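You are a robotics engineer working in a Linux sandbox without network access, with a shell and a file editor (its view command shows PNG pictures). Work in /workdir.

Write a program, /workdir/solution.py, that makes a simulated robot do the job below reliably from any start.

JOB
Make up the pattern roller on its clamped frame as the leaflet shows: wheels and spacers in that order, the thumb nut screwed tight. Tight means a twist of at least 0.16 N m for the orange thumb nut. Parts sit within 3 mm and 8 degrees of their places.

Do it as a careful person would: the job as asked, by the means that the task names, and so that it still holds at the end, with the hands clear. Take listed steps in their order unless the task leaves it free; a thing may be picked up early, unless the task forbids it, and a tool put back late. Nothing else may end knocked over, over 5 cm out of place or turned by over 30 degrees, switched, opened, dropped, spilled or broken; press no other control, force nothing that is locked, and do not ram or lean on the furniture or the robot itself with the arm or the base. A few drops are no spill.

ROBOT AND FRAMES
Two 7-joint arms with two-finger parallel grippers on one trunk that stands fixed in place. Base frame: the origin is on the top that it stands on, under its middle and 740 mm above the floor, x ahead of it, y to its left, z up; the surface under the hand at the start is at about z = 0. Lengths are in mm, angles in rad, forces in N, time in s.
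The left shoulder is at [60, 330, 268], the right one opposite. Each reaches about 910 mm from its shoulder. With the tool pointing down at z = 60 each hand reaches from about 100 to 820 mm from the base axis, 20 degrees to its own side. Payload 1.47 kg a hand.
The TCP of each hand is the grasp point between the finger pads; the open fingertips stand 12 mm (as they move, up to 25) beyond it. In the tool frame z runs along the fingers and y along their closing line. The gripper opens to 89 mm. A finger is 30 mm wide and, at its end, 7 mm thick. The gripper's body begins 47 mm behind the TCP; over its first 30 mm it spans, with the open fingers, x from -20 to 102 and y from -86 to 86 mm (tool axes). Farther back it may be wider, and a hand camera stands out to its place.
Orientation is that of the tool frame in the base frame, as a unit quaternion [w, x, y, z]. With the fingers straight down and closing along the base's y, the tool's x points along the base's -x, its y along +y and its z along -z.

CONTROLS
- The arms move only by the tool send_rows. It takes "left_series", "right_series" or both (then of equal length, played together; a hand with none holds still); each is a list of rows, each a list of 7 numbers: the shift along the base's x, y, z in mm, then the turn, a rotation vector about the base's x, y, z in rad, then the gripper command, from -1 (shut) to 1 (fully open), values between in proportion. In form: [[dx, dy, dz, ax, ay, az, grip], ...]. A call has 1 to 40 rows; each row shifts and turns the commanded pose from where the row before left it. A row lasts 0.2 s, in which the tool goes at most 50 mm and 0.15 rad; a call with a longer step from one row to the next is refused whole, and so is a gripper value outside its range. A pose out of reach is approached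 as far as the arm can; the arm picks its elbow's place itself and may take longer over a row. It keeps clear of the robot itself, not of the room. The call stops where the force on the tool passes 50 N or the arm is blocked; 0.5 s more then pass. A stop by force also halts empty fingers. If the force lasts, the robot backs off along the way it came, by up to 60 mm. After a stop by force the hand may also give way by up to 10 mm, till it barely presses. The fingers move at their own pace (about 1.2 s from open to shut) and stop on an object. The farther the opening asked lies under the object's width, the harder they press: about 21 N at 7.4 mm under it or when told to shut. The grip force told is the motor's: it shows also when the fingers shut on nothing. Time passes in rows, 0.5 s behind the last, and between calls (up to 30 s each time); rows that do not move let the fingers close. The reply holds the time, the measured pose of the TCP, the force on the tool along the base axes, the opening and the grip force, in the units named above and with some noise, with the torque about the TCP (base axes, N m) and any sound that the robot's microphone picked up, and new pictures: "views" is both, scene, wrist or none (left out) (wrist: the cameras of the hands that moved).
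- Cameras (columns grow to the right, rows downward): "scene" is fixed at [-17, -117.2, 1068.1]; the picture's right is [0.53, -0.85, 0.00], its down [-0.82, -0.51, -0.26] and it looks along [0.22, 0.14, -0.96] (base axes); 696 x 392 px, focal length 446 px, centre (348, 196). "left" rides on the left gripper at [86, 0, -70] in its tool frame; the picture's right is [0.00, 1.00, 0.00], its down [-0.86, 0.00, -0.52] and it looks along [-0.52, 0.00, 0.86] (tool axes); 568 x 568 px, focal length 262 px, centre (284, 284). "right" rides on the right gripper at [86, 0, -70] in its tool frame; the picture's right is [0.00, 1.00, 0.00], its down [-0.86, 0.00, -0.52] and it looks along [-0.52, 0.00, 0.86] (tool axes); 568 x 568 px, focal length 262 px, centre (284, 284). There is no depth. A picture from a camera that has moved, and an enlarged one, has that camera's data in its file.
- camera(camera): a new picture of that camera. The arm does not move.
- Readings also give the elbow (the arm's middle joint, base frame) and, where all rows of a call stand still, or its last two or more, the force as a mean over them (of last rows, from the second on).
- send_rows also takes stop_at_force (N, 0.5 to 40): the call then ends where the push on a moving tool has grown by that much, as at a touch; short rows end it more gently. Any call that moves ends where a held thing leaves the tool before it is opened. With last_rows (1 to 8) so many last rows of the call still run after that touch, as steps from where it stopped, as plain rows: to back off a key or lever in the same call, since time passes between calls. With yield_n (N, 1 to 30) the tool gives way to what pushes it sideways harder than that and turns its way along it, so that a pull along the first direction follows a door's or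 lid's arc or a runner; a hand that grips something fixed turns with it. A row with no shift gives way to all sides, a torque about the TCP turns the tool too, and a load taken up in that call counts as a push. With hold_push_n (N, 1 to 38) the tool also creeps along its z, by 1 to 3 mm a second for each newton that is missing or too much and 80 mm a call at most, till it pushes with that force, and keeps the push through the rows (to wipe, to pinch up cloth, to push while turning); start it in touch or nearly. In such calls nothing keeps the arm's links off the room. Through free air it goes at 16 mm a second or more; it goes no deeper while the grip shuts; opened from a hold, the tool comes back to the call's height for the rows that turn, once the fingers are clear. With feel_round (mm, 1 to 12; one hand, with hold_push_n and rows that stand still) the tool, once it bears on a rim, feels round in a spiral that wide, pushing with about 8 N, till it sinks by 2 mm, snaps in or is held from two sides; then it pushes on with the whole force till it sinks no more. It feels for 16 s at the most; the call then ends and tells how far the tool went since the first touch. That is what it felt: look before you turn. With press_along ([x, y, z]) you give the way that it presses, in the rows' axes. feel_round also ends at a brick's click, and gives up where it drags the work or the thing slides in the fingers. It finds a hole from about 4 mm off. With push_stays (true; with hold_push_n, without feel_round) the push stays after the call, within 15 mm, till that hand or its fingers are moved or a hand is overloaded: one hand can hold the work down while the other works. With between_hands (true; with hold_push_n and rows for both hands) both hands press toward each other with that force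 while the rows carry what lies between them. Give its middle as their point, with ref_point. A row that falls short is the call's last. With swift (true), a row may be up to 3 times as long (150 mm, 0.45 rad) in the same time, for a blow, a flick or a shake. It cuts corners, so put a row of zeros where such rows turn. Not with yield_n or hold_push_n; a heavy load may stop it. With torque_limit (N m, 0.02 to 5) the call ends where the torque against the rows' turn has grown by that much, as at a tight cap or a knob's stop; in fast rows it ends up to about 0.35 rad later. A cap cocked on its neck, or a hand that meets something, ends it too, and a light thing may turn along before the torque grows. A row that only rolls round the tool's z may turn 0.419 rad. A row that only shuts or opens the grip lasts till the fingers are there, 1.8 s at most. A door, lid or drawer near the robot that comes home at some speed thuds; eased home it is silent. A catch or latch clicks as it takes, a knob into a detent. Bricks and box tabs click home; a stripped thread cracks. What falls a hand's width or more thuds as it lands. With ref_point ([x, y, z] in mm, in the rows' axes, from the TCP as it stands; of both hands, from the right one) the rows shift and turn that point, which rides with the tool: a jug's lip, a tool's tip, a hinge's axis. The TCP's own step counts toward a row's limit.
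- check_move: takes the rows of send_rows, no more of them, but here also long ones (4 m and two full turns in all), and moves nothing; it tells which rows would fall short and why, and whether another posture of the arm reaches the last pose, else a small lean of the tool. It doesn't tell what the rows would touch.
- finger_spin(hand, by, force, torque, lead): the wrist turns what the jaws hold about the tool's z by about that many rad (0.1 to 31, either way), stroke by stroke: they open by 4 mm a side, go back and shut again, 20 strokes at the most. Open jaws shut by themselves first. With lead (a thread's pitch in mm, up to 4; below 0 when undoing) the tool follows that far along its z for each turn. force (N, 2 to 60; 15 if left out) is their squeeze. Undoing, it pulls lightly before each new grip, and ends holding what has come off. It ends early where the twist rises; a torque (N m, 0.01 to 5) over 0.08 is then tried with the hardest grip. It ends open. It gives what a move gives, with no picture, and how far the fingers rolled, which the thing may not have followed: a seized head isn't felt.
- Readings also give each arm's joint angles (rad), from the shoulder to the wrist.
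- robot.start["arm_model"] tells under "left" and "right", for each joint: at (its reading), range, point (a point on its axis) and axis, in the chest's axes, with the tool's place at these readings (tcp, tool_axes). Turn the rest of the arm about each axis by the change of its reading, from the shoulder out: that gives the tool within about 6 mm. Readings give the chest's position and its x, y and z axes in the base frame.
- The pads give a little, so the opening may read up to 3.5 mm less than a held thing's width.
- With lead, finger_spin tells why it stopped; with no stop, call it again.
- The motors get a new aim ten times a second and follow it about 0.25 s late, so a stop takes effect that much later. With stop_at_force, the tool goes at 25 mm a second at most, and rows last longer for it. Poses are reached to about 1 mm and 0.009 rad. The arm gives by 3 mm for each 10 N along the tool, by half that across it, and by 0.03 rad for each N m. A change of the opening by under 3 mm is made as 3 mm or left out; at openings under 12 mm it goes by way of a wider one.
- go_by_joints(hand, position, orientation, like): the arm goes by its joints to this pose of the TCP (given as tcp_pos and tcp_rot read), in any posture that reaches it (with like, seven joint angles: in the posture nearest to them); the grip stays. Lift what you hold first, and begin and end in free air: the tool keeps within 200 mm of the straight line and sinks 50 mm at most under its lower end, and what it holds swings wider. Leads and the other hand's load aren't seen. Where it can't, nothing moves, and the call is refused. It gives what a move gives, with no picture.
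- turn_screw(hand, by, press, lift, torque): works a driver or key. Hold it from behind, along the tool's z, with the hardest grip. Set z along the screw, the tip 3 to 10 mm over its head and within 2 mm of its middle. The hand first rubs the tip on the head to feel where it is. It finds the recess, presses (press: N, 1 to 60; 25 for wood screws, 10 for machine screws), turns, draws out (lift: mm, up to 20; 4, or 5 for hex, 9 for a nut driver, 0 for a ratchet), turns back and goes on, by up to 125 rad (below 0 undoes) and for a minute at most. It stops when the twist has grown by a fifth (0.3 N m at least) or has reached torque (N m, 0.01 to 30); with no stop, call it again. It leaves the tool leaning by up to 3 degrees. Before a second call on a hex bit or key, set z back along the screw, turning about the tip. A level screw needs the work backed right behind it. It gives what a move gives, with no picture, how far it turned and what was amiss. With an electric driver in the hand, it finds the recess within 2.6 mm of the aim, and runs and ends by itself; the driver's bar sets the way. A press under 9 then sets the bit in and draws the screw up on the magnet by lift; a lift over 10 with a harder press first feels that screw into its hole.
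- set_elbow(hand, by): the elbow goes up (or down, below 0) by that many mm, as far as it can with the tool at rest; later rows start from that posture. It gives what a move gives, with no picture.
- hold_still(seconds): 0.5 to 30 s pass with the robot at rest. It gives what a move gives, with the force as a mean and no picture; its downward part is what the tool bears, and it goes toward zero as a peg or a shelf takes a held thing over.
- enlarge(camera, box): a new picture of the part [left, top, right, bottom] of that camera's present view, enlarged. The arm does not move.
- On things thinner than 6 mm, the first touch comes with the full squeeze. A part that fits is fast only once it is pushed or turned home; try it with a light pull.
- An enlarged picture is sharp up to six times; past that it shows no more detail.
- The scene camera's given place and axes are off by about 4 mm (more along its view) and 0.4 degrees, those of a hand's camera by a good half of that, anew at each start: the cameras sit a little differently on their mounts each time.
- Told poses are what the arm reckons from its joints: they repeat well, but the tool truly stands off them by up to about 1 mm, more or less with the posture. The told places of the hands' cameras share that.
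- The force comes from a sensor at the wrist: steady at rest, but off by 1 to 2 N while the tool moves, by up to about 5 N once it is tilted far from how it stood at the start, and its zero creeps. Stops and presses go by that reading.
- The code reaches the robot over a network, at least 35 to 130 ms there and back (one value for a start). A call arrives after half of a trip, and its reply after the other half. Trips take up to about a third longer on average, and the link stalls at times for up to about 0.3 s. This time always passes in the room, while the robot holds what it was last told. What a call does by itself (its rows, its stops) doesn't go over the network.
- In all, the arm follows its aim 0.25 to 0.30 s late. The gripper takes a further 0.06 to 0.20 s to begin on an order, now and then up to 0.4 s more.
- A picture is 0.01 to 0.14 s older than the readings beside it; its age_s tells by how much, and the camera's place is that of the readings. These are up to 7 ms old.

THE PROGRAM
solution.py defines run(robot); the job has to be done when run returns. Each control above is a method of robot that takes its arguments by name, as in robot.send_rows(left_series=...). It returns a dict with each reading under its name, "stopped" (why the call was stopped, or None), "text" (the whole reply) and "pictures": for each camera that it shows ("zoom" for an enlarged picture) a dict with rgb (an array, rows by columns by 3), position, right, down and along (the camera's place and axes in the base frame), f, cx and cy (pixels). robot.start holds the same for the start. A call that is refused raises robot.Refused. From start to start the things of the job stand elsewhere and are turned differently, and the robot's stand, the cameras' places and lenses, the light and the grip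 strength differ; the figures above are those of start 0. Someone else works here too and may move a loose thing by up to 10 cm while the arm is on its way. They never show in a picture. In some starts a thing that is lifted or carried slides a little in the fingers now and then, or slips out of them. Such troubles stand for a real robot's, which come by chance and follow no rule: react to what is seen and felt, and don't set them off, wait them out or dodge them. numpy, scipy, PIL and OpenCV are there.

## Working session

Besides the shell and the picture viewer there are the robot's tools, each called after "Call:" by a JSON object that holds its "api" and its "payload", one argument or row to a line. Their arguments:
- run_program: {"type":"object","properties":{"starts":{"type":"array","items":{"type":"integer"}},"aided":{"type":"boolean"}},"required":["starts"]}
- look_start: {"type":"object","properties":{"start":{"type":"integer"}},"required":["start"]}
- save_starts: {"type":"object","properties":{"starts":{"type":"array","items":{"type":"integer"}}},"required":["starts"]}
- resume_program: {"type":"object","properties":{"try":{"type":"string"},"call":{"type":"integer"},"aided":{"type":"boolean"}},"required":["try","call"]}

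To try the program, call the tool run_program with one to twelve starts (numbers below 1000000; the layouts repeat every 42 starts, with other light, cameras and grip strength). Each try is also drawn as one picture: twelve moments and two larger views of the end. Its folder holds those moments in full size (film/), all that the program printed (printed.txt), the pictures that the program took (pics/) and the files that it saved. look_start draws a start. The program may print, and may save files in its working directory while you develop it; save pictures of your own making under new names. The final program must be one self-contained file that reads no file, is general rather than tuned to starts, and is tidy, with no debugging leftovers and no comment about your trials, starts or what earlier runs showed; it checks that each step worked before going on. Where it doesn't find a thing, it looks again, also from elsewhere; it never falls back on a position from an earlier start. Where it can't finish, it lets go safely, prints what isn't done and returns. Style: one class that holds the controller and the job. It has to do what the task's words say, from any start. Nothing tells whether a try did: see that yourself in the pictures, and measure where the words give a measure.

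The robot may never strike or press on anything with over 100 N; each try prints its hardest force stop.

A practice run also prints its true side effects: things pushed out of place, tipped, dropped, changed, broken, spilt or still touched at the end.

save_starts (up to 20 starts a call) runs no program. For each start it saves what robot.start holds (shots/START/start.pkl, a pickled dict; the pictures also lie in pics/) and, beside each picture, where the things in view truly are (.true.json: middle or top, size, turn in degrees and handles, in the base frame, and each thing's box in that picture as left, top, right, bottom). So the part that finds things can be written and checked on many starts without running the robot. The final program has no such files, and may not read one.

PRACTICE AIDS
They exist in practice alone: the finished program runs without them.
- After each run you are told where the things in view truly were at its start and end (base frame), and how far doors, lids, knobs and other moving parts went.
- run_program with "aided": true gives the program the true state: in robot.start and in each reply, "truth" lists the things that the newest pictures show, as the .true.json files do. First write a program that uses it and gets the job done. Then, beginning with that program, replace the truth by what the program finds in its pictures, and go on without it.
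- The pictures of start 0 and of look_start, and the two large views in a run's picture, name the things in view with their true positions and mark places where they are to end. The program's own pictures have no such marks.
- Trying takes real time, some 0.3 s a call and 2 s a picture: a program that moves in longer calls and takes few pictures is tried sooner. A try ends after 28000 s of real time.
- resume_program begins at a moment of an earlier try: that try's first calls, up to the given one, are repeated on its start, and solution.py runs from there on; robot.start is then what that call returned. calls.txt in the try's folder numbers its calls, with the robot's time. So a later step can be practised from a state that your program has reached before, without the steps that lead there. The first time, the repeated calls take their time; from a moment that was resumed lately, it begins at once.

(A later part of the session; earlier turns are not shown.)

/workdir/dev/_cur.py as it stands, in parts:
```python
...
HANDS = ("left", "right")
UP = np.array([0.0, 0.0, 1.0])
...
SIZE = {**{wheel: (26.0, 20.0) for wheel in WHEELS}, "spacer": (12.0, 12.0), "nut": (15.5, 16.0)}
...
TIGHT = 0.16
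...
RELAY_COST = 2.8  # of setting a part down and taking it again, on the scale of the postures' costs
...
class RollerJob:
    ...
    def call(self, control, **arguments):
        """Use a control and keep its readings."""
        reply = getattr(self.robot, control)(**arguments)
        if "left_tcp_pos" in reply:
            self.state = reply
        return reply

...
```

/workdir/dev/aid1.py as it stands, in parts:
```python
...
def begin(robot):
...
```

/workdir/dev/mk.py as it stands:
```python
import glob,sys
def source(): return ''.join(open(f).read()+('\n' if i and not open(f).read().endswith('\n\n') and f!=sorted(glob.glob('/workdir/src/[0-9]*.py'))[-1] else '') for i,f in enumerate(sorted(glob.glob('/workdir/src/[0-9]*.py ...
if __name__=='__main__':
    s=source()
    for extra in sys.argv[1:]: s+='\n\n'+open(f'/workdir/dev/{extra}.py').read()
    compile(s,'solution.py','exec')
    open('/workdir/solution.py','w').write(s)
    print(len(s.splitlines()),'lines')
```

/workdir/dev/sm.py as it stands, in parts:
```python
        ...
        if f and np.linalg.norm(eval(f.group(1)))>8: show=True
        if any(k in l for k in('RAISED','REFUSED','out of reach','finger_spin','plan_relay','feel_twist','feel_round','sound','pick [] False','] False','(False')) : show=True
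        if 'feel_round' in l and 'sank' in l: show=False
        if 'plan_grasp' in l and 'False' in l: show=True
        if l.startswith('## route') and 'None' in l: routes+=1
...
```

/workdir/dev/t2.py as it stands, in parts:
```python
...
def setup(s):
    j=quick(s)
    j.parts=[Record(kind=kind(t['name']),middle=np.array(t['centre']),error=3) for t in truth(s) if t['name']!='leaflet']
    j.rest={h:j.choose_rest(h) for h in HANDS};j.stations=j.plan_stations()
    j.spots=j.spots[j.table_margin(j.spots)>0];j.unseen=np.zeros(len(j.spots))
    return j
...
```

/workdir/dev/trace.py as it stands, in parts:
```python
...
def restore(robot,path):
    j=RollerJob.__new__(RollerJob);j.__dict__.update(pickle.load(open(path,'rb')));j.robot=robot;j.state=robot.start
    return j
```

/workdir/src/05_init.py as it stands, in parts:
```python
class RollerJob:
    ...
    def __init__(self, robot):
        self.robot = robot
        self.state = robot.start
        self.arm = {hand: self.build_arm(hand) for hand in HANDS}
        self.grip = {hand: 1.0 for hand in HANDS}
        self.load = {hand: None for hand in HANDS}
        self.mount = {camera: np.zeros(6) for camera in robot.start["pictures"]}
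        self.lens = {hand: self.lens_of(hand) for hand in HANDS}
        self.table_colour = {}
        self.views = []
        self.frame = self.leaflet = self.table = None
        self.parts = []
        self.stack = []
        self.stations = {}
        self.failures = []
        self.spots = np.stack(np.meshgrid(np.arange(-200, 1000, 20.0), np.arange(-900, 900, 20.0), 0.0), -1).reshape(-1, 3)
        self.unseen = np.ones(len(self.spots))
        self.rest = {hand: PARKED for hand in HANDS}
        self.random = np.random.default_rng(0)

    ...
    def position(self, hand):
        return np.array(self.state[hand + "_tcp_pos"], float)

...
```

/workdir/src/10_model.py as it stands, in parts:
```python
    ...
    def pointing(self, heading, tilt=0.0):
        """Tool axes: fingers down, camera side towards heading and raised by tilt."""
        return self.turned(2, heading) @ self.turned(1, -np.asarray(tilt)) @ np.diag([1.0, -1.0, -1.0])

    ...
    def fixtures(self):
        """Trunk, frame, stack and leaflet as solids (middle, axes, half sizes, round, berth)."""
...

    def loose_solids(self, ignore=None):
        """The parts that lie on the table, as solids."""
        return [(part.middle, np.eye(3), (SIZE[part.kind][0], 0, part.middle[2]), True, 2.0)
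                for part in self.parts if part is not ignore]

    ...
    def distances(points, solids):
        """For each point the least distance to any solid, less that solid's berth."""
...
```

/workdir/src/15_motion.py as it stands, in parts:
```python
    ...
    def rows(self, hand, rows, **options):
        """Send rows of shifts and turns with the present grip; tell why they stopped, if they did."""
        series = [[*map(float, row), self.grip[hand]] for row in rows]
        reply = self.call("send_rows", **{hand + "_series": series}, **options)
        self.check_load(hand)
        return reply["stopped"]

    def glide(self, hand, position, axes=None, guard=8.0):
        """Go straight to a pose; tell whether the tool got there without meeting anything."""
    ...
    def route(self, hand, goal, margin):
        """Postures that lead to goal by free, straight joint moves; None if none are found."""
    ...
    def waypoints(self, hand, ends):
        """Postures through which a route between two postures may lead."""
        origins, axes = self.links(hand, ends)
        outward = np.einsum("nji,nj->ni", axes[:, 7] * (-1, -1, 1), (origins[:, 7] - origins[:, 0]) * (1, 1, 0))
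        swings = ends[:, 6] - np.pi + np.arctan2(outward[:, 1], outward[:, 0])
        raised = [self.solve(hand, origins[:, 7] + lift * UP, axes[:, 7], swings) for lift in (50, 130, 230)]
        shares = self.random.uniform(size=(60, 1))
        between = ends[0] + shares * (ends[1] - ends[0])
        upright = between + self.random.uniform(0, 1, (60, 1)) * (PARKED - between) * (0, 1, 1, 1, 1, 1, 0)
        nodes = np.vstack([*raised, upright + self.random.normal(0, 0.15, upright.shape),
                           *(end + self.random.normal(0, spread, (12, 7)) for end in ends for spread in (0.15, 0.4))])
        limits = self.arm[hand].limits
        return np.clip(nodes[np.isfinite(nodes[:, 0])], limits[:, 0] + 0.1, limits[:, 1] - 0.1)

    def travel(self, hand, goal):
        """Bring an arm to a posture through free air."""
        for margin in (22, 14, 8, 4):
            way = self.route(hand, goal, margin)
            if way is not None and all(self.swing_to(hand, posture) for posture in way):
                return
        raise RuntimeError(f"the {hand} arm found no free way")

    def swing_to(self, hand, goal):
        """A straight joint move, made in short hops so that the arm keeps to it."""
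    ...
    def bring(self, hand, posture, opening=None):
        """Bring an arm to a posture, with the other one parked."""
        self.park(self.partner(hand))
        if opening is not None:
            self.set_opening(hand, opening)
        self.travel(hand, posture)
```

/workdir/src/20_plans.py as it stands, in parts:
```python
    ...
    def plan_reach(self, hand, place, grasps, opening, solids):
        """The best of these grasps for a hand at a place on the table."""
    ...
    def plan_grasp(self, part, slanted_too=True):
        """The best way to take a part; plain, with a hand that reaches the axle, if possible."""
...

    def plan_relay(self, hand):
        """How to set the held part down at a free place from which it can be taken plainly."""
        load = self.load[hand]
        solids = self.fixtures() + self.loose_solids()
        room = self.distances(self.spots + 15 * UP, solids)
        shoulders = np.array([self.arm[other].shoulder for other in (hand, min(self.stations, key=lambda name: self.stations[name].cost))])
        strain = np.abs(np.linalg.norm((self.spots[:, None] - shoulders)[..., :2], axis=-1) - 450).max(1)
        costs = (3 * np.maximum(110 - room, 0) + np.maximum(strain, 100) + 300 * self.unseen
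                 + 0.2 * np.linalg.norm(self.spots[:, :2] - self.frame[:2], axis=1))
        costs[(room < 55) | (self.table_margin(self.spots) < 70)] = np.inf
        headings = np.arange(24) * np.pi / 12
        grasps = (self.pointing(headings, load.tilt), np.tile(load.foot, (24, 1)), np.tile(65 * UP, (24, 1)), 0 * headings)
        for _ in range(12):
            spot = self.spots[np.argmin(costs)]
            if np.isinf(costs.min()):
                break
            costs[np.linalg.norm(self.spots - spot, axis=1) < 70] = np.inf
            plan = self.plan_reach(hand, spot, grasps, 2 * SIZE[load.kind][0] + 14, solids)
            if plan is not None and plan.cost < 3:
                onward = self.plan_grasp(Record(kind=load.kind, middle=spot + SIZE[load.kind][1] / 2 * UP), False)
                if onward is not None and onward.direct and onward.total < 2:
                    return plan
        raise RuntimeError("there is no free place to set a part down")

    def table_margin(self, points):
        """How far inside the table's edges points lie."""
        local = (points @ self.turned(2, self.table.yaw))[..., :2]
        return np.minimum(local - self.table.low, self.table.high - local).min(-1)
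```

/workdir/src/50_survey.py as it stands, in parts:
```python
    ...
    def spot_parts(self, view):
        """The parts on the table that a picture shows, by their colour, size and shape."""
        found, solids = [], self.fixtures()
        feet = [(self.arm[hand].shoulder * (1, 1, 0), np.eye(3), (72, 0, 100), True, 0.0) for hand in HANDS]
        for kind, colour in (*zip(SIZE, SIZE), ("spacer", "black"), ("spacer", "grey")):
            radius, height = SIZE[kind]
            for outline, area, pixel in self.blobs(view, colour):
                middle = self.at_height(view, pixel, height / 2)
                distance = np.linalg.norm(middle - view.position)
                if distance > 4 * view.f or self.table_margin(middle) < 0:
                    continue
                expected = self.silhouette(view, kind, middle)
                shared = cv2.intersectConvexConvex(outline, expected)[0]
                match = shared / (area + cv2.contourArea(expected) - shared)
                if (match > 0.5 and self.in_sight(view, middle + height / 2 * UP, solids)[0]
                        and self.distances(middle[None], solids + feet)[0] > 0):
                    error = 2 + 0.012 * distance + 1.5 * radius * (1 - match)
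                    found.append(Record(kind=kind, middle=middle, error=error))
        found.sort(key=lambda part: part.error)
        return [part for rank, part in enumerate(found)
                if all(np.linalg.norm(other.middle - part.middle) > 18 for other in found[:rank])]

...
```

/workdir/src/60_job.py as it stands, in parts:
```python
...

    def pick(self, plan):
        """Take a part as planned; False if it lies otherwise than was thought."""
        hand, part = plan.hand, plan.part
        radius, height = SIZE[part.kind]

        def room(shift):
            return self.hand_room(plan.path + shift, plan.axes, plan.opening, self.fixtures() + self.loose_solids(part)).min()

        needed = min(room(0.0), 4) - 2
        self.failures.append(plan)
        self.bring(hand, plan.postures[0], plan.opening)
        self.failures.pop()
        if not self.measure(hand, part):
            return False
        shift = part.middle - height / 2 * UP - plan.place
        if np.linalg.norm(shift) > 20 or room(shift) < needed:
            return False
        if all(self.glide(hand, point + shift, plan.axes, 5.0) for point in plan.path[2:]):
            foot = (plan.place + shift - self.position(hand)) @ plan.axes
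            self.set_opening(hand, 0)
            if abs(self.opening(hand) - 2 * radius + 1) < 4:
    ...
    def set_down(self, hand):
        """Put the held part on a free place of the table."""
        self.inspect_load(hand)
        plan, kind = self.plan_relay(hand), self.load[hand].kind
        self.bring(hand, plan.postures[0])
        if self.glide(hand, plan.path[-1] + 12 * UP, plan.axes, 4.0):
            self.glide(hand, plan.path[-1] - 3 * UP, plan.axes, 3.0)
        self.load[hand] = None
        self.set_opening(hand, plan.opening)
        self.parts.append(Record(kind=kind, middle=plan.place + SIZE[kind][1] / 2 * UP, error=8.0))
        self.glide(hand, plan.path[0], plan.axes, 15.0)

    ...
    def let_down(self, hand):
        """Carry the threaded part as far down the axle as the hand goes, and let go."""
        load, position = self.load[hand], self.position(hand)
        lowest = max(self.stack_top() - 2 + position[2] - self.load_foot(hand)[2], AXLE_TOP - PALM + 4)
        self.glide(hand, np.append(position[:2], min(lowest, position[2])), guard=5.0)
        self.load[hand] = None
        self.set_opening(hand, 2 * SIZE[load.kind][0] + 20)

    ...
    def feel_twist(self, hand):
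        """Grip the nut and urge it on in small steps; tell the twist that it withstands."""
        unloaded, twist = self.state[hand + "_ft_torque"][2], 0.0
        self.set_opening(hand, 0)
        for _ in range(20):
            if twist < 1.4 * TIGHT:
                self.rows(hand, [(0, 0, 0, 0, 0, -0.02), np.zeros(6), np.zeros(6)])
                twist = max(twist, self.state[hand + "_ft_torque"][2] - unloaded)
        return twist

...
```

```bash
cd /workdir; python3 - <<'EOF'
def sub(f,a,b):
    s=open(f).read(); assert s.count(a)==1,(f,a,s.count(a)); open(f,'w').write(s.replace(a,b))
s=open('src/20_plans.py').read()
a=s.index('    def plan_relay(');b=s.index('    def table_margin(')
s=s[:a]+'''    def plan_relay(self, hand):
        """How to set the held part down at a free place from which it can be taken plainly."""
        load = self.load[hand]
        solids = self.fixtures() + self.loose_solids()
        room = np.min([self.distances(self.spots + height * UP, solids + self.pedestals()) for height in (15, 150, 300)], 0)
        strain = {name: np.abs(np.linalg.norm((self.spots - self.arm[name].shoulder)[:, :2], axis=1) - 450) for name in HANDS}
        onwards = np.min([strain[name] + 50 * station.cost for name, station in self.stations.items()], 0)
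        costs = (3 * np.maximum(110 - room, 0) + np.maximum(strain[hand], 120) + np.maximum(onwards, 120) + 300 * self.unseen
                 + 2 * np.maximum(140 - self.spots[:, 0], 0) + 0.2 * np.linalg.norm(self.spots[:, :2] - self.frame[:2], axis=1))
        costs[(room < 45) | (self.table_margin(self.spots) < 70)] = np.inf
        for failed in self.failures:
            costs += 500 * (np.linalg.norm(self.spots - failed.place, axis=1) < 60)
        headings = np.arange(24) * np.pi / 12
        grasps = (self.pointing(headings, load.tilt), np.tile(load.foot, (24, 1)), np.tile(65 * UP, (24, 1)), 0 * headings)
        best, least = None, 6.0
        for rank in range(14):
            spot = self.spots[np.argmin(costs)]
            if np.isinf(costs.min()) or least < 1 + 0.3 * rank:
                break
            costs[np.linalg.norm(self.spots - spot, axis=1) < 70] = np.inf
            plan = self.plan_reach(hand, spot, grasps, 2 * SIZE[load.kind][0] + 14, solids)
            if plan is not None and plan.cost < least:
                onward = self.plan_grasp(Record(kind=load.kind, middle=spot + SIZE[load.kind][1] / 2 * UP), False)
                if onward is not None and onward.direct and onward.total < min(RELAY_COST - 0.3, least - plan.cost):
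                    best, least = plan, plan.cost + onward.total
        if best is None:
            raise RuntimeError("there is no free place to set a part down")
        return best

'''+s[b:]
open('src/20_plans.py','w').write(s)
sub('src/10_model.py','''    def loose_solids(self''','''    def pedestals(self):
        """The arms' fixed lower ends, as solids."""
        return [(self.arm[hand].shoulder / (1, 1, 2), np.eye(3), (72, 0, 180), True, 0.0) for hand in HANDS]

    def loose_solids(self''')
sub('src/50_survey.py','''        feet = [(self.arm[hand].shoulder * (1, 1, 0), np.eye(3), (72, 0, 100), True, 0.0) for hand in HANDS]
''','')
sub('src/50_survey.py','solids + feet','solids + self.pedestals()')
sub('src/05_init.py','''        self.failures = []
''','''        self.failures = []
        self.trail = {hand: [] for hand in HANDS}
''')
sub('src/15_motion.py','''        nodes = np.vstack([*raised, upright''','''        nodes = np.vstack([*raised, *self.trail[hand][-16:], upright''')
sub('src/15_motion.py','''        for margin in (22, 14, 8, 4):
            way = self.route(hand, goal, margin)
            if way is not None and all(self.swing_to(hand, posture) for posture in way):
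                return
''','''        for margin in (22, 14, 8, 8, 4, 4, 2):
            way = self.route(hand, goal, margin)
            if way is not None and all(self.swing_to(hand, posture) for posture in way):
                self.trail[hand] += way
                return
''')
sub('src/60_job.py','''        self.failures.append(plan)
        self.bring(hand, plan.postures[0], plan.opening)
        self.failures.pop()
''','''        self.begin(plan, plan.opening)
''')
sub('src/60_job.py','''    def pick(self, plan):''','''    def begin(self, plan, opening=None):
        """Bring a hand to the start of a planned path; remember the plan if there is no way there."""
        try:
            self.bring(plan.hand, plan.postures[0], opening)
        except RuntimeError:
            self.failures.append(plan)
            raise

    def pick(self, plan):''')
sub('src/60_job.py','''        self.bring(hand, plan.postures[0])
        if self.glide(hand, plan.path[-1] + 12''','''        self.begin(plan)
        if self.glide(hand, plan.path[-1] + 12''')
sub('src/60_job.py','min(lowest, position[2])), guard=5.0)','min(lowest, position[2])), guard=8.0)')
sub('src/60_job.py','''        for _ in range(20):
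            if twist < 1.4 * TIGHT:
                self.rows(hand, [(0, 0, 0, 0, 0, -0.02)''','''        for _ in range(35):
            if twist < 1.3 * TIGHT:
                self.rows(hand, [(0, 0, 0, 0, 0, -0.01)''')
EOF
cat > dev/t19.py <<'EOF'
from t2 import *
for s in [int(a) for a in sys.argv[1:]] or range(42):
    t0=time.time();j=setup(s);o=f"{s} "
    for h in HANDS:
      for k,tilt in (('red',-0.4),('spacer',0.4)):
        ax=j.pointing(0.,tilt)
        j.load[h]=Record(kind=k,foot=np.array([0,0,27.]),tilt=tilt)
        try:
            p=j.plan_relay(h);o+=f" {h[0]}{k[0]}:{p.place[:2]} {p.cost:.1f}"
        except RuntimeError: o+=f" {h[0]}{k[0]}:NONE"
        j.load[h]=None
    print(o,round(time.time()-t0),flush=True)
EOF
cd dev; python3 t19.py
```

```text
0  lr:[380. 420.] 0.4 ls:[380. 420.] 0.5 rr:[ 380. -240.] 0.2 rs:[ 380. -240.] 0.4 2
1  lr:[500. 200.] 0.2 ls:[500. 200.] 0.3 rr:[180. -60.] 0.7 rs:[180. -60.] 0.7 1
2  lr:[380.  40.] 0.3 ls:[380.  40.] 0.2 rr:[380.  40.] 0.3 rs:[380.  40.] 0.3 1
3  lr:[380. 140.] 0.2 ls:[380. 140.] 0.3 rr:[380. 140.] 0.2 rs:[380. 140.] 0.2 1
4  lr:[400. 340.] 0.3 ls:[400. 340.] 0.4 rr:[ 400. -340.] 0.2 rs:[ 400. -340.] 0.4 1
5  lr:[480. 480.] 0.3 ls:[480. 480.] 0.2 rr:[ 280. -100.] 0.5 rs:[ 280. -100.] 0.7 1
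6  lr:[340.  60.] 0.2 ls:[340.  60.] 0.2 rr:[200. 100.] 0.3 rs:[200. 100.] 0.4 1
7  lr:[320. 560.] 0.2 ls:[320. 560.] 0.3 rr:[ 400. -300.] 0.3 rs:[ 400. -300.] 0.8 1
8  lr:[440. 480.] 0.2 ls:[440. 480.] 0.3 rr:[180. -60.] 0.7 rs:[180. -60.] 0.6 1
9  lr:[520. 240.] 0.2 ls:[520. 240.] 0.2 rr:[220. -40.] 0.2 rs:[220. -40.] 0.4 1
10  lr:[480. 200.] 0.2 ls:[480. 200.] 0.2 rr:[ 400. -480.] 0.2 rs:[ 400. -480.] 0.3 1
11  lr:[560. 260.] 0.2 ls:[560. 260.] 0.3 rr:[400. -60.] 0.2 rs:[400. -60.] 0.1 1
12  lr:[240. -20.] 0.2 ls:[240. -20.] 0.2 rr:[240. -20.] 0.3 rs:[240. -20.] 0.4 1
13  lr:[420. 560.] 0.2 ls:[420. 560.] 0.2 rr:[ 360. -180.] 0.2 rs:[ 360. -180.] 0.4 1
14  lr:[560. 260.] 0.2 ls:[560. 260.] 0.3 rr:[300. -60.] 0.4 rs:[300. -60.] 0.3 1
15  lr:[380. 220.] 0.4 ls:[380. 220.] 0.4 rr:[180.  80.] 0.3 rs:[180.  80.] 0.5 1
16  lr:[460. 240.] 0.2 ls:[460. 240.] 0.2 rr:[240. -60.] 1.3 rs:[240. -60.] 0.4 2
17  lr:[360. 100.] 0.4 ls:[360. 100.] 0.4 rr:[360. 100.] 0.2 rs:[360. 100.] 0.1 1
18  lr:[180.  20.] 0.3 ls:[180.  20.] 0.3 rr:[ 340. -540.] 0.3 rs:[ 340. -540.] 0.4 1
19  lr:[400. 340.] 0.3 ls:[400. 340.] 0.4 rr:[ 380. -240.] 0.5 rs:[ 380. -240.] 0.4 1
20  lr:[400. 440.] 0.3 ls:[400. 440.] 0.4 rr:[ 380. -220.] 0.3 rs:[ 380. -220.] 0.4 1
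21  lr:[420. 160.] 0.2 ls:[420. 160.] 0.2 rr:[ 380. -440.] 0.3 rs:[ 380. -440.] 0.4 1
22  lr:[600. 240.] 0.2 ls:[600. 240.] 0.2 rr:[360. -80.] 0.2 rs:[360. -80.] 0.2 1
23  lr:[440. -80.] 0.2 ls:[440. -80.] 0.1 rr:[440. -80.] 0.3 rs:[440. -80.] 0.3 1
24  lr:[500. 320.] 0.3 ls:[500. 320.] 0.3 rr:[300. -60.] 0.3 rs:[300. -60.] 0.3 1
25  lr:[280. -40.] 0.2 ls:[280. -40.] 0.1 rr:[ 480. -240.] 0.3 rs:[ 480. -240.] 0.3 1
26  lr:[400. 340.] 0.3 ls:[400. 340.] 0.5 rr:[ 460. -340.] 0.2 rs:[ 460. -340.] 0.2 1
27  lr:[420. 260.] 0.2 ls:[420. 260.] 0.3 rr:[ 420. -400.] 0.3 rs:[ 420. -400.] 0.3 1
28  lr:[300. -80.] 0.3 ls:[300. -80.] 0.3 rr:[300. -80.] 0.2 rs:[300. -80.] 0.3 1
29  lr:[180.  40.] 0.5 ls:[180.  40.] 0.5 rr:[180.  40.] 0.3 rs:[180.  40.] 0.3 1
30  lr:[500. 240.] 0.2 ls:[500. 240.] 0.2 rr:[220.  60.] 0.2 rs:[220.  60.] 0.2 1
31  lr:[420. 300.] 0.3 ls:[420. 300.] 0.4 rr:[ 380. -420.] 0.3 rs:[ 380. -420.] 0.4 1
32  lr:[360.  60.] 0.2 ls:[360.  60.] 0.1 rr:[360.  60.] 0.3 rs:[360.  60.] 0.3 1
33  lr:[380. -20.] 0.2 ls:[380. -20.] 0.2 rr:[380. -20.] 0.2 rs:[380. -20.] 0.1 1
34  lr:[400. 300.] 0.3 ls:[400. 300.] 0.5 rr:[ 380. -440.] 0.3 rs:[ 380. -440.] 0.4 1
35  lr:[420. 260.] 0.2 ls:[420. 260.] 0.3 rr:[ 380. -220.] 0.4 rs:[ 380. -220.] 0.5 1
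36  lr:[360.  80.] 0.2 ls:[360.  80.] 0.2 rr:[360.  80.] 0.3 rs:[360.  80.] 0.3 1
37  lr:[320. -60.] 0.3 ls:[320. -60.] 0.3 rr:[320. -60.] 0.2 rs:[320. -60.] 0.3 1
38  lr:[380. 240.] 0.3 ls:[380. 240.] 0.5 rr:[260. 200.] 0.2 rs:[260. 200.] 0.1 1
39  lr:[480. 340.] 0.3 ls:[480. 340.] 0.3 rr:[ 400. -340.] 0.3 rs:[ 400. -340.] 0.4 1
40  lr:[320. -40.] 0.3 ls:[320. -40.] 0.3 rr:[320. -40.] 0.2 rs:[320. -40.] 0.2 1
41  lr:[400. 260.] 0.4 ls:[400. 260.] 0.3 rr:[ 460. -420.] 0.2 rs:[ 460. -420.] 0.2 1
```

```bash
cd /workdir; cat > dev/probe5.py <<'EOF'
def run(robot):
    j=restore(robot,'/workdir/runs/021_start37/state_297.pkl');h='right';j.grip[h]=-1
    for k in range(25):
        r=j.call('send_rows',right_series=[[0,0,0,0,0,-0.02,-1],[0,0,0,0,0,0,-1],[0,0,0,0,0,0,-1]])
        print(k,r['right_ft_torque'][2],[l for l in r['text'].split('\n') if 'sound' in l or 'crack' in l],end=';')
EOF
python3 dev/mk.py trace probe5
```

```text
1488 lines
```

Call:
{"api": "resume_program", "payload": {
  "try": "021_start37",
  "call": 308,
  "aided": true
}}

```text
start 37: the program ran to its end; ended at 673 s after 25 calls; force stops 0; side effects: roll knob is still touched; picture: runs/022_start37/film.png
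truly, at the start (base frame, mm): green leaf wheel middle [244.0, 574.0, 10.0], turned 112.0 degrees; black spacer middle [290.0, 329.0, 6.0], turned -77.0 degrees; red star wheel middle [190.0, -197.0, 10.0], turned -107.0 degrees; black spacer middle [323.0, 224.0, 6.0], turned 27.0 degrees; blue stripe wheel middle [192.0, 432.0, 10.0], turned 158.0 degrees; black spacer middle [195.0, -15.0, 6.0], turned 92.0 degrees; yellow dot wheel middle [255.0, 208.0, 10.0], turned -138.0 degrees; orange thumb nut middle [245.0, 67.0, 8.0], turned -175.0 degrees; leaflet middle [483.0, 257.0, 133.0], turned -85.0 degrees
truly, at the end (base frame, mm): green leaf wheel middle [165.0, 180.0, 41.0], turned -2.0 degrees; black spacer middle [165.0, 180.0, 89.0], turned -69.0 degrees; red star wheel middle [165.0, 180.0, 73.0], turned -68.0 degrees; black spacer middle [165.0, 180.0, 57.0], turned 49.0 degrees; blue stripe wheel middle [165.0, 180.0, 105.0], turned -68.0 degrees; yellow dot wheel middle [165.0, 180.0, 137.0], turned 155.0 degrees; orange thumb nut middle [165.0, 180.0, 157.0], turned -78.0 degrees; leaflet middle [483.0, 257.0, 133.0], turned -85.0 degrees
0 0.04 [];1 0.29 [];2 0.25 [];3 0.23 [];4 0.24 [];5 0.19 [];6 0.18 [];7 0.17 [];8 0.09 [];9 0.13 [];10 0.15 [];11 0.14 [];12 0.18 [];13 0.21 [];14 0.22 [];15 0.28 [];16 0.3 [];17 0.35 [];18 0.32 [];19 0.29 [];20 0.3 [];21 0.23 [];22 0.25 [];23 0.23 [];24 0.2 [];
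```

```bash
cd /workdir; sed -i 's/for _ in range(35):/for _ in range(40):/; s/(0, 0, 0, 0, 0, -0.01)/(0, 0, 0, 0, 0, -0.015)/' src/60_job.py; python3 dev/mk.py trace
```

```text
1481 lines
```

Call:
{"api": "run_program", "payload": {
  "starts": [0,2,3,4,5,6,7,8,9,10,11,13],
  "aided": true
}}

```text
start 0: the program ran to its end; ended at 657 s after 324 calls; force stops 0; side effects: none; picture: runs/023_start0/film.png
truly, at the start (base frame, mm): green leaf wheel middle [133.0, -76.0, 10.0], turned -128.0 degrees; black spacer middle [336.0, 284.0, 6.0], turned 149.0 degrees; red star wheel middle [332.0, -101.0, 10.0], turned -168.0 degrees; black spacer middle [347.0, 31.0, 6.0], turned 140.0 degrees; blue stripe wheel middle [195.0, 318.0, 10.0], turned -33.0 degrees; black spacer middle [197.0, -356.0, 6.0], turned 20.0 degrees; yellow dot wheel middle [302.0, 171.0, 10.0], turned 24.0 degrees; orange thumb nut middle [268.0, -10.0, 8.0], turned 58.0 degrees; leaflet middle [531.0, 103.0, 133.0], turned -93.0 degrees
truly, at the end (base frame, mm): green leaf wheel middle [215.0, 30.0, 41.0], turned -36.0 degrees; black spacer middle [215.0, 30.0, 89.0], turned -142.0 degrees; red star wheel middle [215.0, 30.0, 73.0], turned -177.0 degrees; black spacer middle [215.0, 30.0, 57.0], turned 132.0 degrees; blue stripe wheel middle [215.0, 30.0, 105.0], turned 139.0 degrees; yellow dot wheel middle [215.0, 30.0, 137.0], turned 24.0 degrees; orange thumb nut middle [215.0, 30.0, 157.0], turned -162.0 degrees
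The nut took a twist of 0.25 N m.
Done: the axle holds green, spacer, red, spacer, blue, spacer, yellow and the tight nut.

start 2: the program ran to its end; ended at 578 s after 277 calls; force stops 0; side effects: none; picture: runs/023_start2/film.png
truly, at the start (base frame, mm): green leaf wheel middle [190.0, -32.0, 10.0], turned -172.0 degrees; black spacer middle [245.0, 36.0, 6.0], turned -16.0 degrees; red star wheel middle [256.0, -570.0, 10.0], turned 153.0 degrees; black spacer middle [321.0, 154.0, 6.0], turned 132.0 degrees; blue stripe wheel middle [261.0, -72.0, 10.0], turned 179.0 degrees; black spacer middle [141.0, -196.0, 6.0], turned -75.0 degrees; yellow dot wheel middle [294.0, -273.0, 10.0], turned -66.0 degrees; orange thumb nut middle [311.0, -198.0, 8.0], turned -176.0 degrees; leaflet middle [528.0, -274.0, 133.0], turned -82.0 degrees
truly, at the end (base frame, mm): green leaf wheel middle [215.0, -170.0, 41.0], turned -96.0 degrees; red star wheel middle [215.0, -170.0, 73.0], turned -18.0 degrees; blue stripe wheel middle [215.0, -170.0, 105.0], turned 171.0 degrees; black spacer middle [215.0, -170.0, 57.0], turned 25.0 degrees; yellow dot wheel middle [215.0, -170.0, 137.0], turned -120.0 degrees; orange thumb nut middle [215.0, -170.0, 157.0], turned -180.0 degrees
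The nut took a twist of 0.23 N m.
Done: the axle holds green, spacer, red, spacer, blue, spacer, yellow and the tight nut.

start 3: the program ran to its end; ended at 511 s after 238 calls; force stops 0; side effects: none; picture: runs/023_start3/film.png
truly, at the start (base frame, mm): green leaf wheel middle [348.0, 291.0, 10.0], turned 163.0 degrees; black spacer middle [207.0, 60.0, 6.0], turned -137.0 degrees; red star wheel middle [182.0, -41.0, 10.0], turned 156.0 degrees; black spacer middle [274.0, 79.0, 6.0], turned -138.0 degrees; blue stripe wheel middle [341.0, -77.0, 10.0], turned 53.0 degrees; black spacer middle [368.0, -261.0, 6.0], turned -44.0 degrees; yellow dot wheel middle [426.0, 6.0, 10.0], turned 94.0 degrees; orange thumb nut middle [114.0, -193.0, 8.0], turned 74.0 degrees; leaflet middle [595.0, -9.0, 133.0], turned -94.0 degrees
truly, at the end (base frame, mm): green leaf wheel middle [265.0, -70.0, 41.0], turned -121.0 degrees; black spacer middle [265.0, -70.0, 57.0], turned -152.0 degrees; red star wheel middle [265.0, -70.0, 73.0], turned 102.0 degrees; black spacer middle [265.0, -70.0, 89.0], turned -144.0 degrees; blue stripe wheel middle [265.0, -70.0, 105.0], turned -177.0 degrees; black spacer middle [265.0, -70.0, 121.0], turned -6.0 degrees; yellow dot wheel middle [265.0, -70.0, 137.0], turned 101.0 degrees; orange thumb nut middle [265.0, -70.0, 157.0], turned -171.0 degrees
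The nut took a twist of 0.27 N m.
Done: the axle holds green, spacer, red, spacer, blue, spacer, yellow and the tight nut.

start 4: the program ran to its end; ended at 579 s after 280 calls; force stops 0; side effects: none; picture: runs/023_start4/film.png
truly, at the start (base frame, mm): green leaf wheel middle [193.0, 370.0, 10.0], turned 141.0 degrees; black spacer middle [287.0, 264.0, 6.0], turned 75.0 degrees; red star wheel middle [254.0, -195.0, 10.0], turned 157.0 degrees; black spacer middle [261.0, 34.0, 6.0], turned -92.0 degrees; blue stripe wheel middle [218.0, 145.0, 10.0], turned 97.0 degrees; yellow dot wheel middle [306.0, -80.0, 10.0], turned -144.0 degrees; orange thumb nut middle [112.0, 70.0, 8.0], turned -170.0 degrees; leaflet middle [501.0, 8.0, 133.0], turned -85.0 degrees
truly, at the end (base frame, mm): green leaf wheel middle [165.0, -20.0, 41.0], turned -1.0 degrees; red star wheel middle [165.0, -20.0, 73.0], turned 134.0 degrees; black spacer middle [165.0, -20.0, 57.0], turned -100.0 degrees; blue stripe wheel middle [165.0, -20.0, 105.0], turned 97.0 degrees; yellow dot wheel middle [165.0, -20.0, 137.0], turned -115.0 degrees; orange thumb nut middle [165.0, -20.0, 157.0], turned -44.0 degrees
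The nut took a twist of 0.27 N m.
Done: the axle holds green, spacer, red, spacer, blue, spacer, yellow and the tight nut.

start 5: the program ran to its end; ended at 646 s after 313 calls; force stops 0; side effects: none; picture: runs/023_start5/film.png
truly, at the start (base frame, mm): green leaf wheel middle [335.0, 510.0, 10.0], turned 115.0 degrees; black spacer middle [357.0, 426.0, 6.0], turned -31.0 degrees; red star wheel middle [189.0, 274.0, 10.0], turned 78.0 degrees; black spacer middle [273.0, 256.0, 6.0], turned 146.0 degrees; blue stripe wheel middle [567.0, 358.0, 10.0], turned -4.0 degrees; black spacer middle [169.0, -44.0, 6.0], turned 64.0 degrees; yellow dot wheel middle [401.0, 202.0, 10.0], turned -145.0 degrees; orange thumb nut middle [313.0, 95.0, 8.0], turned 98.0 degrees; leaflet middle [585.0, 58.0, 133.0], turned -139.0 degrees
truly, at the end (base frame, mm): green leaf wheel middle [315.0, 223.0, 41.0], turned -3.0 degrees; black spacer middle [315.0, 223.0, 57.0], turned -134.0 degrees; red star wheel middle [315.0, 223.0, 73.0], turned -117.0 degrees; black spacer middle [314.0, 223.0, 121.0], turned -134.0 degrees; blue stripe wheel middle [315.0, 223.0, 105.0], turned -26.0 degrees; black spacer middle [315.0, 223.0, 89.0], turned 117.0 degrees; yellow dot wheel middle [315.0, 222.0, 137.0], turned -171.0 degrees; orange thumb nut middle [315.0, 223.0, 157.0], turned 89.0 degrees
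The nut took a twist of 0.21 N m.
Done: the axle holds green, spacer, red, spacer, blue, spacer, yellow and the tight nut.

start 6: the program ran to its end; ended at 732 s after 333 calls; force stops 0; side effects: none; picture: runs/023_start6/film.png
truly, at the start (base frame, mm): green leaf wheel middle [126.0, -220.0, 10.0], turned -168.0 degrees; black spacer middle [305.0, -78.0, 6.0], turned 26.0 degrees; red star wheel middle [331.0, -345.0, 10.0], turned 170.0 degrees; black spacer middle [308.0, 174.0, 6.0], turned 128.0 degrees; blue stripe wheel middle [32.0, 162.0, 10.0], turned -97.0 degrees; black spacer middle [386.0, -212.0, 6.0], turned -151.0 degrees; yellow dot wheel middle [299.0, -164.0, 10.0], turned 9.0 degrees; orange thumb nut middle [368.0, -72.0, 8.0], turned 161.0 degrees; leaflet middle [543.0, -88.0, 133.0], turned -97.0 degrees
truly, at the end (base frame, mm): green leaf wheel middle [215.0, -70.0, 41.0], turned 0.0 degrees; black spacer middle [215.0, -70.0, 57.0], turned -22.0 degrees; red star wheel middle [215.0, -70.0, 73.0], turned -54.0 degrees; blue stripe wheel middle [215.0, -70.0, 105.0], turned -174.0 degrees; black spacer middle [215.0, -70.0, 89.0], turned -169.0 degrees; yellow dot wheel middle [215.0, -70.0, 137.0], turned -36.0 degrees; orange thumb nut middle [215.0, -70.0, 157.0], turned 156.0 degrees
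Trouble: the left arm found no free way.
The nut took a twist of 0.26 N m.
Done: the axle holds green, spacer, red, spacer, blue, spacer, yellow and the tight nut.

start 7: the program ran to its end; ended at 682 s after 341 calls; force stops 0; side effects: none; picture: runs/023_start7/film.png
truly, at the start (base frame, mm): green leaf wheel middle [277.0, 90.0, 10.0], turned -178.0 degrees; black spacer middle [539.0, 310.0, 6.0], turned 69.0 degrees; red star wheel middle [165.0, -20.0, 10.0], turned 142.0 degrees; black spacer middle [333.0, 425.0, 6.0], turned 18.0 degrees; blue stripe wheel middle [212.0, 236.0, 10.0], turned 12.0 degrees; yellow dot wheel middle [472.0, 441.0, 10.0], turned -101.0 degrees; orange thumb nut middle [115.0, -89.0, 8.0], turned 61.0 degrees; leaflet middle [530.0, 26.0, 133.0], turned -138.0 degrees
truly, at the end (base frame, mm): green leaf wheel middle [315.0, 223.0, 41.0], turned -93.0 degrees; black spacer middle [315.0, 223.0, 89.0], turned 114.0 degrees; red star wheel middle [314.0, 223.0, 73.0], turned 149.0 degrees; black spacer middle [314.0, 223.0, 57.0], turned 36.0 degrees; blue stripe wheel middle [315.0, 223.0, 105.0], turned -41.0 degrees; black spacer middle [314.0, 223.0, 121.0], turned -19.0 degrees; yellow dot wheel middle [315.0, 223.0, 137.0], turned -71.0 degrees; orange thumb nut middle [315.0, 223.0, 157.0], turned 126.0 degrees
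Trouble: the right arm found no free way.
The nut took a twist of 0.30 N m.
Done: the axle holds green, spacer, red, spacer, blue, spacer, yellow and the tight nut.

start 8: the program ran to its end; ended at 620 s after 306 calls; force stops 0; side effects: none; picture: runs/023_start8/film.png
truly, at the start (base frame, mm): green leaf wheel middle [272.0, 487.0, 10.0], turned 46.0 degrees; black spacer middle [673.0, 434.0, 6.0], turned 171.0 degrees; red star wheel middle [208.0, 86.0, 10.0], turned 37.0 degrees; black spacer middle [388.0, 365.0, 6.0], turned -63.0 degrees; blue stripe wheel middle [594.0, 331.0, 10.0], turned -44.0 degrees; black spacer middle [1.0, 110.0, 6.0], turned 129.0 degrees; yellow dot wheel middle [379.0, 125.0, 10.0], turned 136.0 degrees; orange thumb nut middle [198.0, 355.0, 8.0], turned -165.0 degrees; leaflet middle [518.0, 26.0, 133.0], turned -131.0 degrees
truly, at the end (base frame, mm): green leaf wheel middle [315.0, 293.0, 41.0], turned 9.0 degrees; black spacer middle [314.0, 294.0, 121.0], turned 155.0 degrees; red star wheel middle [315.0, 293.0, 73.0], turned -30.0 degrees; black spacer middle [315.0, 294.0, 57.0], turned -83.0 degrees; blue stripe wheel middle [315.0, 294.0, 105.0], turned -44.0 degrees; black spacer middle [315.0, 293.0, 89.0], turned 63.0 degrees; yellow dot wheel middle [315.0, 294.0, 137.0], turned 158.0 degrees; orange thumb nut middle [315.0, 293.0, 157.0], turned 123.0 degrees
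The nut took a twist of 0.36 N m.
Done: the axle holds green, spacer, red, spacer, blue, spacer, yellow and the tight nut.

start 9: the program ran to its end; ended at 688 s after 330 calls; force stops 0; side effects: none; picture: runs/023_start9/film.png
truly, at the start (base frame, mm): green leaf wheel middle [797.0, 73.0, 10.0], turned 109.0 degrees; black spacer middle [888.0, 154.0, 6.0], turned 31.0 degrees; red star wheel middle [270.0, 90.0, 10.0], turned -133.0 degrees; black spacer middle [583.0, -6.0, 6.0], turned 177.0 degrees; blue stripe wheel middle [653.0, 20.0, 10.0], turned -130.0 degrees; black spacer middle [353.0, 8.0, 6.0], turned -28.0 degrees; yellow dot wheel middle [625.0, 114.0, 10.0], turned 174.0 degrees; orange thumb nut middle [503.0, 28.0, 8.0], turned -86.0 degrees; leaflet middle [592.0, -214.0, 133.0], turned -161.0 degrees
truly, at the end (base frame, mm): green leaf wheel middle [530.0, 85.0, 41.0], turned 0.0 degrees; black spacer middle [530.0, 85.0, 121.0], turned -93.0 degrees; red star wheel middle [530.0, 85.0, 73.0], turned -126.0 degrees; black spacer middle [530.0, 85.0, 57.0], turned 89.0 degrees; blue stripe wheel middle [530.0, 85.0, 105.0], turned -116.0 degrees; black spacer middle [530.0, 85.0, 89.0], turned 85.0 degrees; yellow dot wheel middle [530.0, 85.0, 137.0], turned 70.0 degrees; orange thumb nut middle [530.0, 85.0, 157.0], turned -136.0 degrees
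The nut took a twist of 0.27 N m.
Done: the axle holds green, spacer, red, spacer, blue, spacer, yellow and the tight nut.

start 10: the program ran to its end; ended at 648 s after 318 calls; force stops 0; side effects: none; picture: runs/023_start10/film.png
truly, at the start (base frame, mm): green leaf wheel middle [215.0, -18.0, 10.0], turned 47.0 degrees; black spacer middle [357.0, 158.0, 6.0], turned 36.0 degrees; red star wheel middle [307.0, -278.0, 10.0], turned -165.0 degrees; black spacer middle [274.0, 178.0, 6.0], turned -74.0 degrees; blue stripe wheel middle [118.0, 146.0, 10.0], turned -42.0 degrees; black spacer middle [247.0, -375.0, 6.0], turned -90.0 degrees; yellow dot wheel middle [300.0, -141.0, 10.0], turned -5.0 degrees; orange thumb nut middle [115.0, -543.0, 8.0], turned -54.0 degrees; leaflet middle [500.0, -142.0, 133.0], turned -89.0 degrees
truly, at the end (base frame, mm): green leaf wheel middle [215.0, -170.0, 41.0], turned 115.0 degrees; red star wheel middle [215.0, -170.0, 73.0], turned 157.0 degrees; black spacer middle [215.0, -170.0, 89.0], turned -112.0 degrees; blue stripe wheel middle [215.0, -170.0, 105.0], turned 11.0 degrees; yellow dot wheel middle [215.0, -170.0, 137.0], turned -50.0 degrees; orange thumb nut middle [215.0, -170.0, 157.0], turned 105.0 degrees
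The nut took a twist of 0.23 N m.
Done: the axle holds green, spacer, red, spacer, blue, spacer, yellow and the tight nut.

start 11: the program ran to its end; ended at 632 s after 303 calls; force stops 0; side effects: none; picture: runs/023_start11/film.png
truly, at the start (base frame, mm): green leaf wheel middle [608.0, 64.0, 10.0], turned -54.0 degrees; black spacer middle [507.0, 27.0, 6.0], turned -61.0 degrees; red star wheel middle [433.0, 198.0, 10.0], turned -71.0 degrees; black spacer middle [813.0, -28.0, 6.0], turned 28.0 degrees; blue stripe wheel middle [719.0, 107.0, 10.0], turned -38.0 degrees; black spacer middle [224.0, 41.0, 6.0], turned 45.0 degrees; yellow dot wheel middle [696.0, 221.0, 10.0], turned -90.0 degrees; orange thumb nut middle [263.0, -32.0, 8.0], turned 168.0 degrees; leaflet middle [518.0, -248.0, 133.0], turned -160.0 degrees
truly, at the end (base frame, mm): green leaf wheel middle [530.0, 85.0, 41.0], turned -62.0 degrees; red star wheel middle [530.0, 85.0, 73.0], turned -81.0 degrees; blue stripe wheel middle [530.0, 85.0, 105.0], turned -23.0 degrees; yellow dot wheel middle [530.0, 85.0, 137.0], turned -105.0 degrees; orange thumb nut middle [530.0, 85.0, 157.0], turned -161.0 degrees
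The nut took a twist of 0.23 N m.
Done: the axle holds green, spacer, red, spacer, blue, spacer, yellow and the tight nut.

start 13: the program ran to its end; ended at 411 s after 262 calls; force stops 0; side effects: none; picture: runs/023_start13/film.png
truly, at the start (base frame, mm): green leaf wheel middle [250.0, 409.0, 10.0], turned 153.0 degrees; red star wheel middle [212.0, -51.0, 10.0], turned -127.0 degrees; black spacer middle [416.0, 260.0, 6.0], turned 53.0 degrees; blue stripe wheel middle [272.0, 517.0, 10.0], turned 56.0 degrees; black spacer middle [367.0, -55.0, 6.0], turned -74.0 degrees; yellow dot wheel middle [288.0, 207.0, 10.0], turned 176.0 degrees; orange thumb nut middle [323.0, 131.0, 8.0], turned -125.0 degrees; leaflet middle [554.0, 160.0, 133.0], turned -92.0 degrees
truly, at the end (base frame, mm): green leaf wheel middle [215.0, 230.0, 41.0], turned 77.0 degrees; black spacer middle [215.0, 230.0, 57.0], turned 51.0 degrees; red star wheel middle [215.0, 230.0, 73.0], turned -98.0 degrees; black spacer middle [215.0, 230.0, 89.0], turned -31.0 degrees; blue stripe wheel middle [215.0, 230.0, 105.0], turned 55.0 degrees; black spacer middle [367.0, -55.0, 6.0], turned -74.0 degrees; yellow dot wheel middle [288.0, 207.0, 10.0], turned 176.0 degrees; orange thumb nut middle [323.0, 131.0, 8.0], turned -125.0 degrees
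Trouble: the right arm found no free way.
Trouble: the right arm found no free way.
Trouble: the right arm found no free way.
Trouble: the right arm found no free way.
Trouble: the right arm found no free way.
Trouble: the right arm found no free way.
Not done: the spacer part could not be put on the axle.  The axle holds green, spacer, red, spacer, blue; the nut is not known to be tight.
```

```bash
cd /workdir; sed -i "s/if any(k in l for k in('RAISED','REFUSED','out of reach','finger_spin','plan_relay','feel_twist','feel_round',/if any(k in l for k in('RAISED','out of reach','feel_round',/; s/if 'plan_grasp' in l and 'False' in l: show=True/pass/; s/\"'stop_at_force': 9.0\",/\"'stop_at_force': 9.0\",\"'stop_at_force': 8.0} [ 0. 0. -\",'twist at the wrist',/" dev/sm.py; python3 dev/sm.py 023 | cut -c1-220
```

```text
===== 023_start0
144 144 232.3 send_rows r {'hold_push_n': 7, 'feel_round': 5, 'press_along': [0, 0, -1]} [0. 0. 0. 0.] -> [215. 28.8 115.3] F [10.0, 3.9, 4.2] Tz -0.01 w 23.5 20.8 {'the right tool went since the first touch': [-0.2, -1.
145 145 233.1 send_rows r {g: 8.0} [0. 0. 0. 0.] -> [215. 28.8 115.3] F [11.1, 6.3, 2.2] Tz -0.03 w 23.5 21.0
202 202 325.4 send_rows r {g: 5.0} [-0.29 -0.01 -9.78 -0. ] -> [ 197.7 -355.7 31.1] F [0.5, -0.2, -0.5] Tz 0.0 w 50.0 0.1 {'right SHORT': "row 2 (row 2: the arm would meet the robot's body; short by 4.0 mm and 0.0 rad)"}
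203 203 326.2 send_rows r {g: 15.0} [-0.89 -0.11 61.42 -0. ] -> [ 197.4 -355.8 31.1] F [-0.1, -0.3, -0.5] Tz 0.01 w 50.0 0.1 {'right SHORT': "row 1 (row 1: the arm would meet the robot's body; short by 4.0 mm and 0.0 rad
203 ## pick [] False 0.5s
calls 324 failed routes 0
===== 023_start10
calls 318 failed routes 0
===== 023_start11
45 45 63.2 send_rows r {g: 5.0} [ 0.09 -1.28 -11.69 -0.01] -> [607.6 66.2 36.1] F [-0.1, -0.7, 1.8] Tz 0.01 w 78.3 0.6 {'stopped': "stopped in row 3 (right hand): F the row's line, as far along as the tool got", 'stopped
46 ## pick [] False 0.3s
69 ## find_part ['green'] (([595.03, 77.55, 0. ]), ([0., 0., 1.]), 0.12, 'guess', ([607.89, 64.62, 0. ]), [([627.0, 130.0, 10.0], 0)]) 0.2s
69 ## pick [] False 0.4s
calls 303 failed routes 0
===== 023_start13
217 ## pick RAISED RuntimeError('the right arm found no free way')
225 ## pick RAISED RuntimeError('the right arm found no free way')
233 ## pick RAISED RuntimeError('the right arm found no free way')
241 ## pick RAISED RuntimeError('the right arm found no free way')
250 ## pick RAISED RuntimeError('the right arm found no free way')
258 ## pick RAISED RuntimeError('the right arm found no free way')
calls 262 failed routes 4
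===== 023_start2
38 ## pick [] False 0.1s
calls 277 failed routes 0
===== 023_start3
33 ## pick [] False 0.1s
calls 238 failed routes 0
===== 023_start4
60 60 74.8 send_rows l {g: 5.0} [ -0.63 0.4 -16.54 -0. ] -> [193.4 369.8 42. ] F [0.0, 0.2, 0.6] Tz 0.0 w 78.0 0.1 {'left SHORT': "row 3 (row 3: the arm would meet the robot's body; short by 3.0 mm and 0.0 rad)"}
61 ## pick [] False 0.5s
257 257 404.1 send_rows r {'hold_push_n': 7, 'feel_round': 5, 'press_along': [0, 0, -1]} [0. 0. 0. 0.] -> [165.7 -19.7 185.5] F [-5.1, -0.8, 8.1] Tz 0.0 w 30.4 28.0 {'the right tool went since the first touch': [0.3, 0.0
258 258 406.4 send_rows r {'torque_limit': 0.12, 'ref_point': [-0.6918848758524803, -0.5511515681702193, -29.818139315236976]} [ 0. 0. -0.2 -1. ] -> [165.6 -20.2 185.3] F [-5.7, 1.0, 6.4] Tz 0.01 w 30.4 27.6
calls 280 failed routes 0
===== 023_start5
142 142 218.4 send_rows l {g: 5.0} [-0.42 -0. -9.49 -0. ] -> [189.7 273.8 28.3] F [0.2, 0.1, 0.0] Tz 0.0 w 77.9 0.1 {'left SHORT': "row 2 (row 2: the arm would meet the robot's body; short by 4.0 mm and 0.0 rad)"}
143 ## pick [] False 1.5s
214 214 344.4 send_rows l {'hold_push_n': 7, 'feel_round': 5, 'press_along': [0, 0, -1]} [0. 0. 0. 0.] -> [314.1 222.5 137.2] F [0.7, 0.5, 1.2] Tz -0.01 w 51.5 26.8 {'the left tool went since the first touch': [-1.2, -1.
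calls 313 failed routes 0
===== 023_start6
187 ## slip_on RAISED RuntimeError('the left arm found no free way')
220 220 402.5 send_rows l {'hold_push_n': 7, 'feel_round': 5, 'press_along': [0, 0, -1]} [0. 0. 0. 0.] -> [214.8 -70. 120.3] F [-0.2, -0.6, 5.2] Tz 0.02 w 51.5 21.2 {'the left tool went since the first touch': [-1.4, 1.8
calls 333 failed routes 17
===== 023_start7
calls 341 failed routes 7
===== 023_start8
242 242 375.2 go_by_joints l {} 0.1 -> [544.5 349.8 746.2] F [3.1, 8.4, 0.8] Tz -1.26 w 56.9 0.1
243 243 376.6 go_by_joints l {} 0.01 -> [516.2 404.8 803.4] F [2.5, 8.6, 0.1] Tz -1.07 w 56.9 0.0
254 254 390.4 send_rows l {g: 5.0} [ 0.11 -0.15 -9.19 0. ] -> [196.9 355.3 36.9] F [-0.2, 0.3, 0.2] Tz 0.01 w 56.9 0.0 {'left SHORT': "row 2 (row 2: the arm would meet the robot's body; short by 5.0 mm and 0.0 rad)"}
255 ## pick [] False 0.8s
calls 306 failed routes 2
===== 023_start9
98 ## pick [] False 0.5s
101 ## pick [] False 0.1s
calls 330 failed routes 0
```

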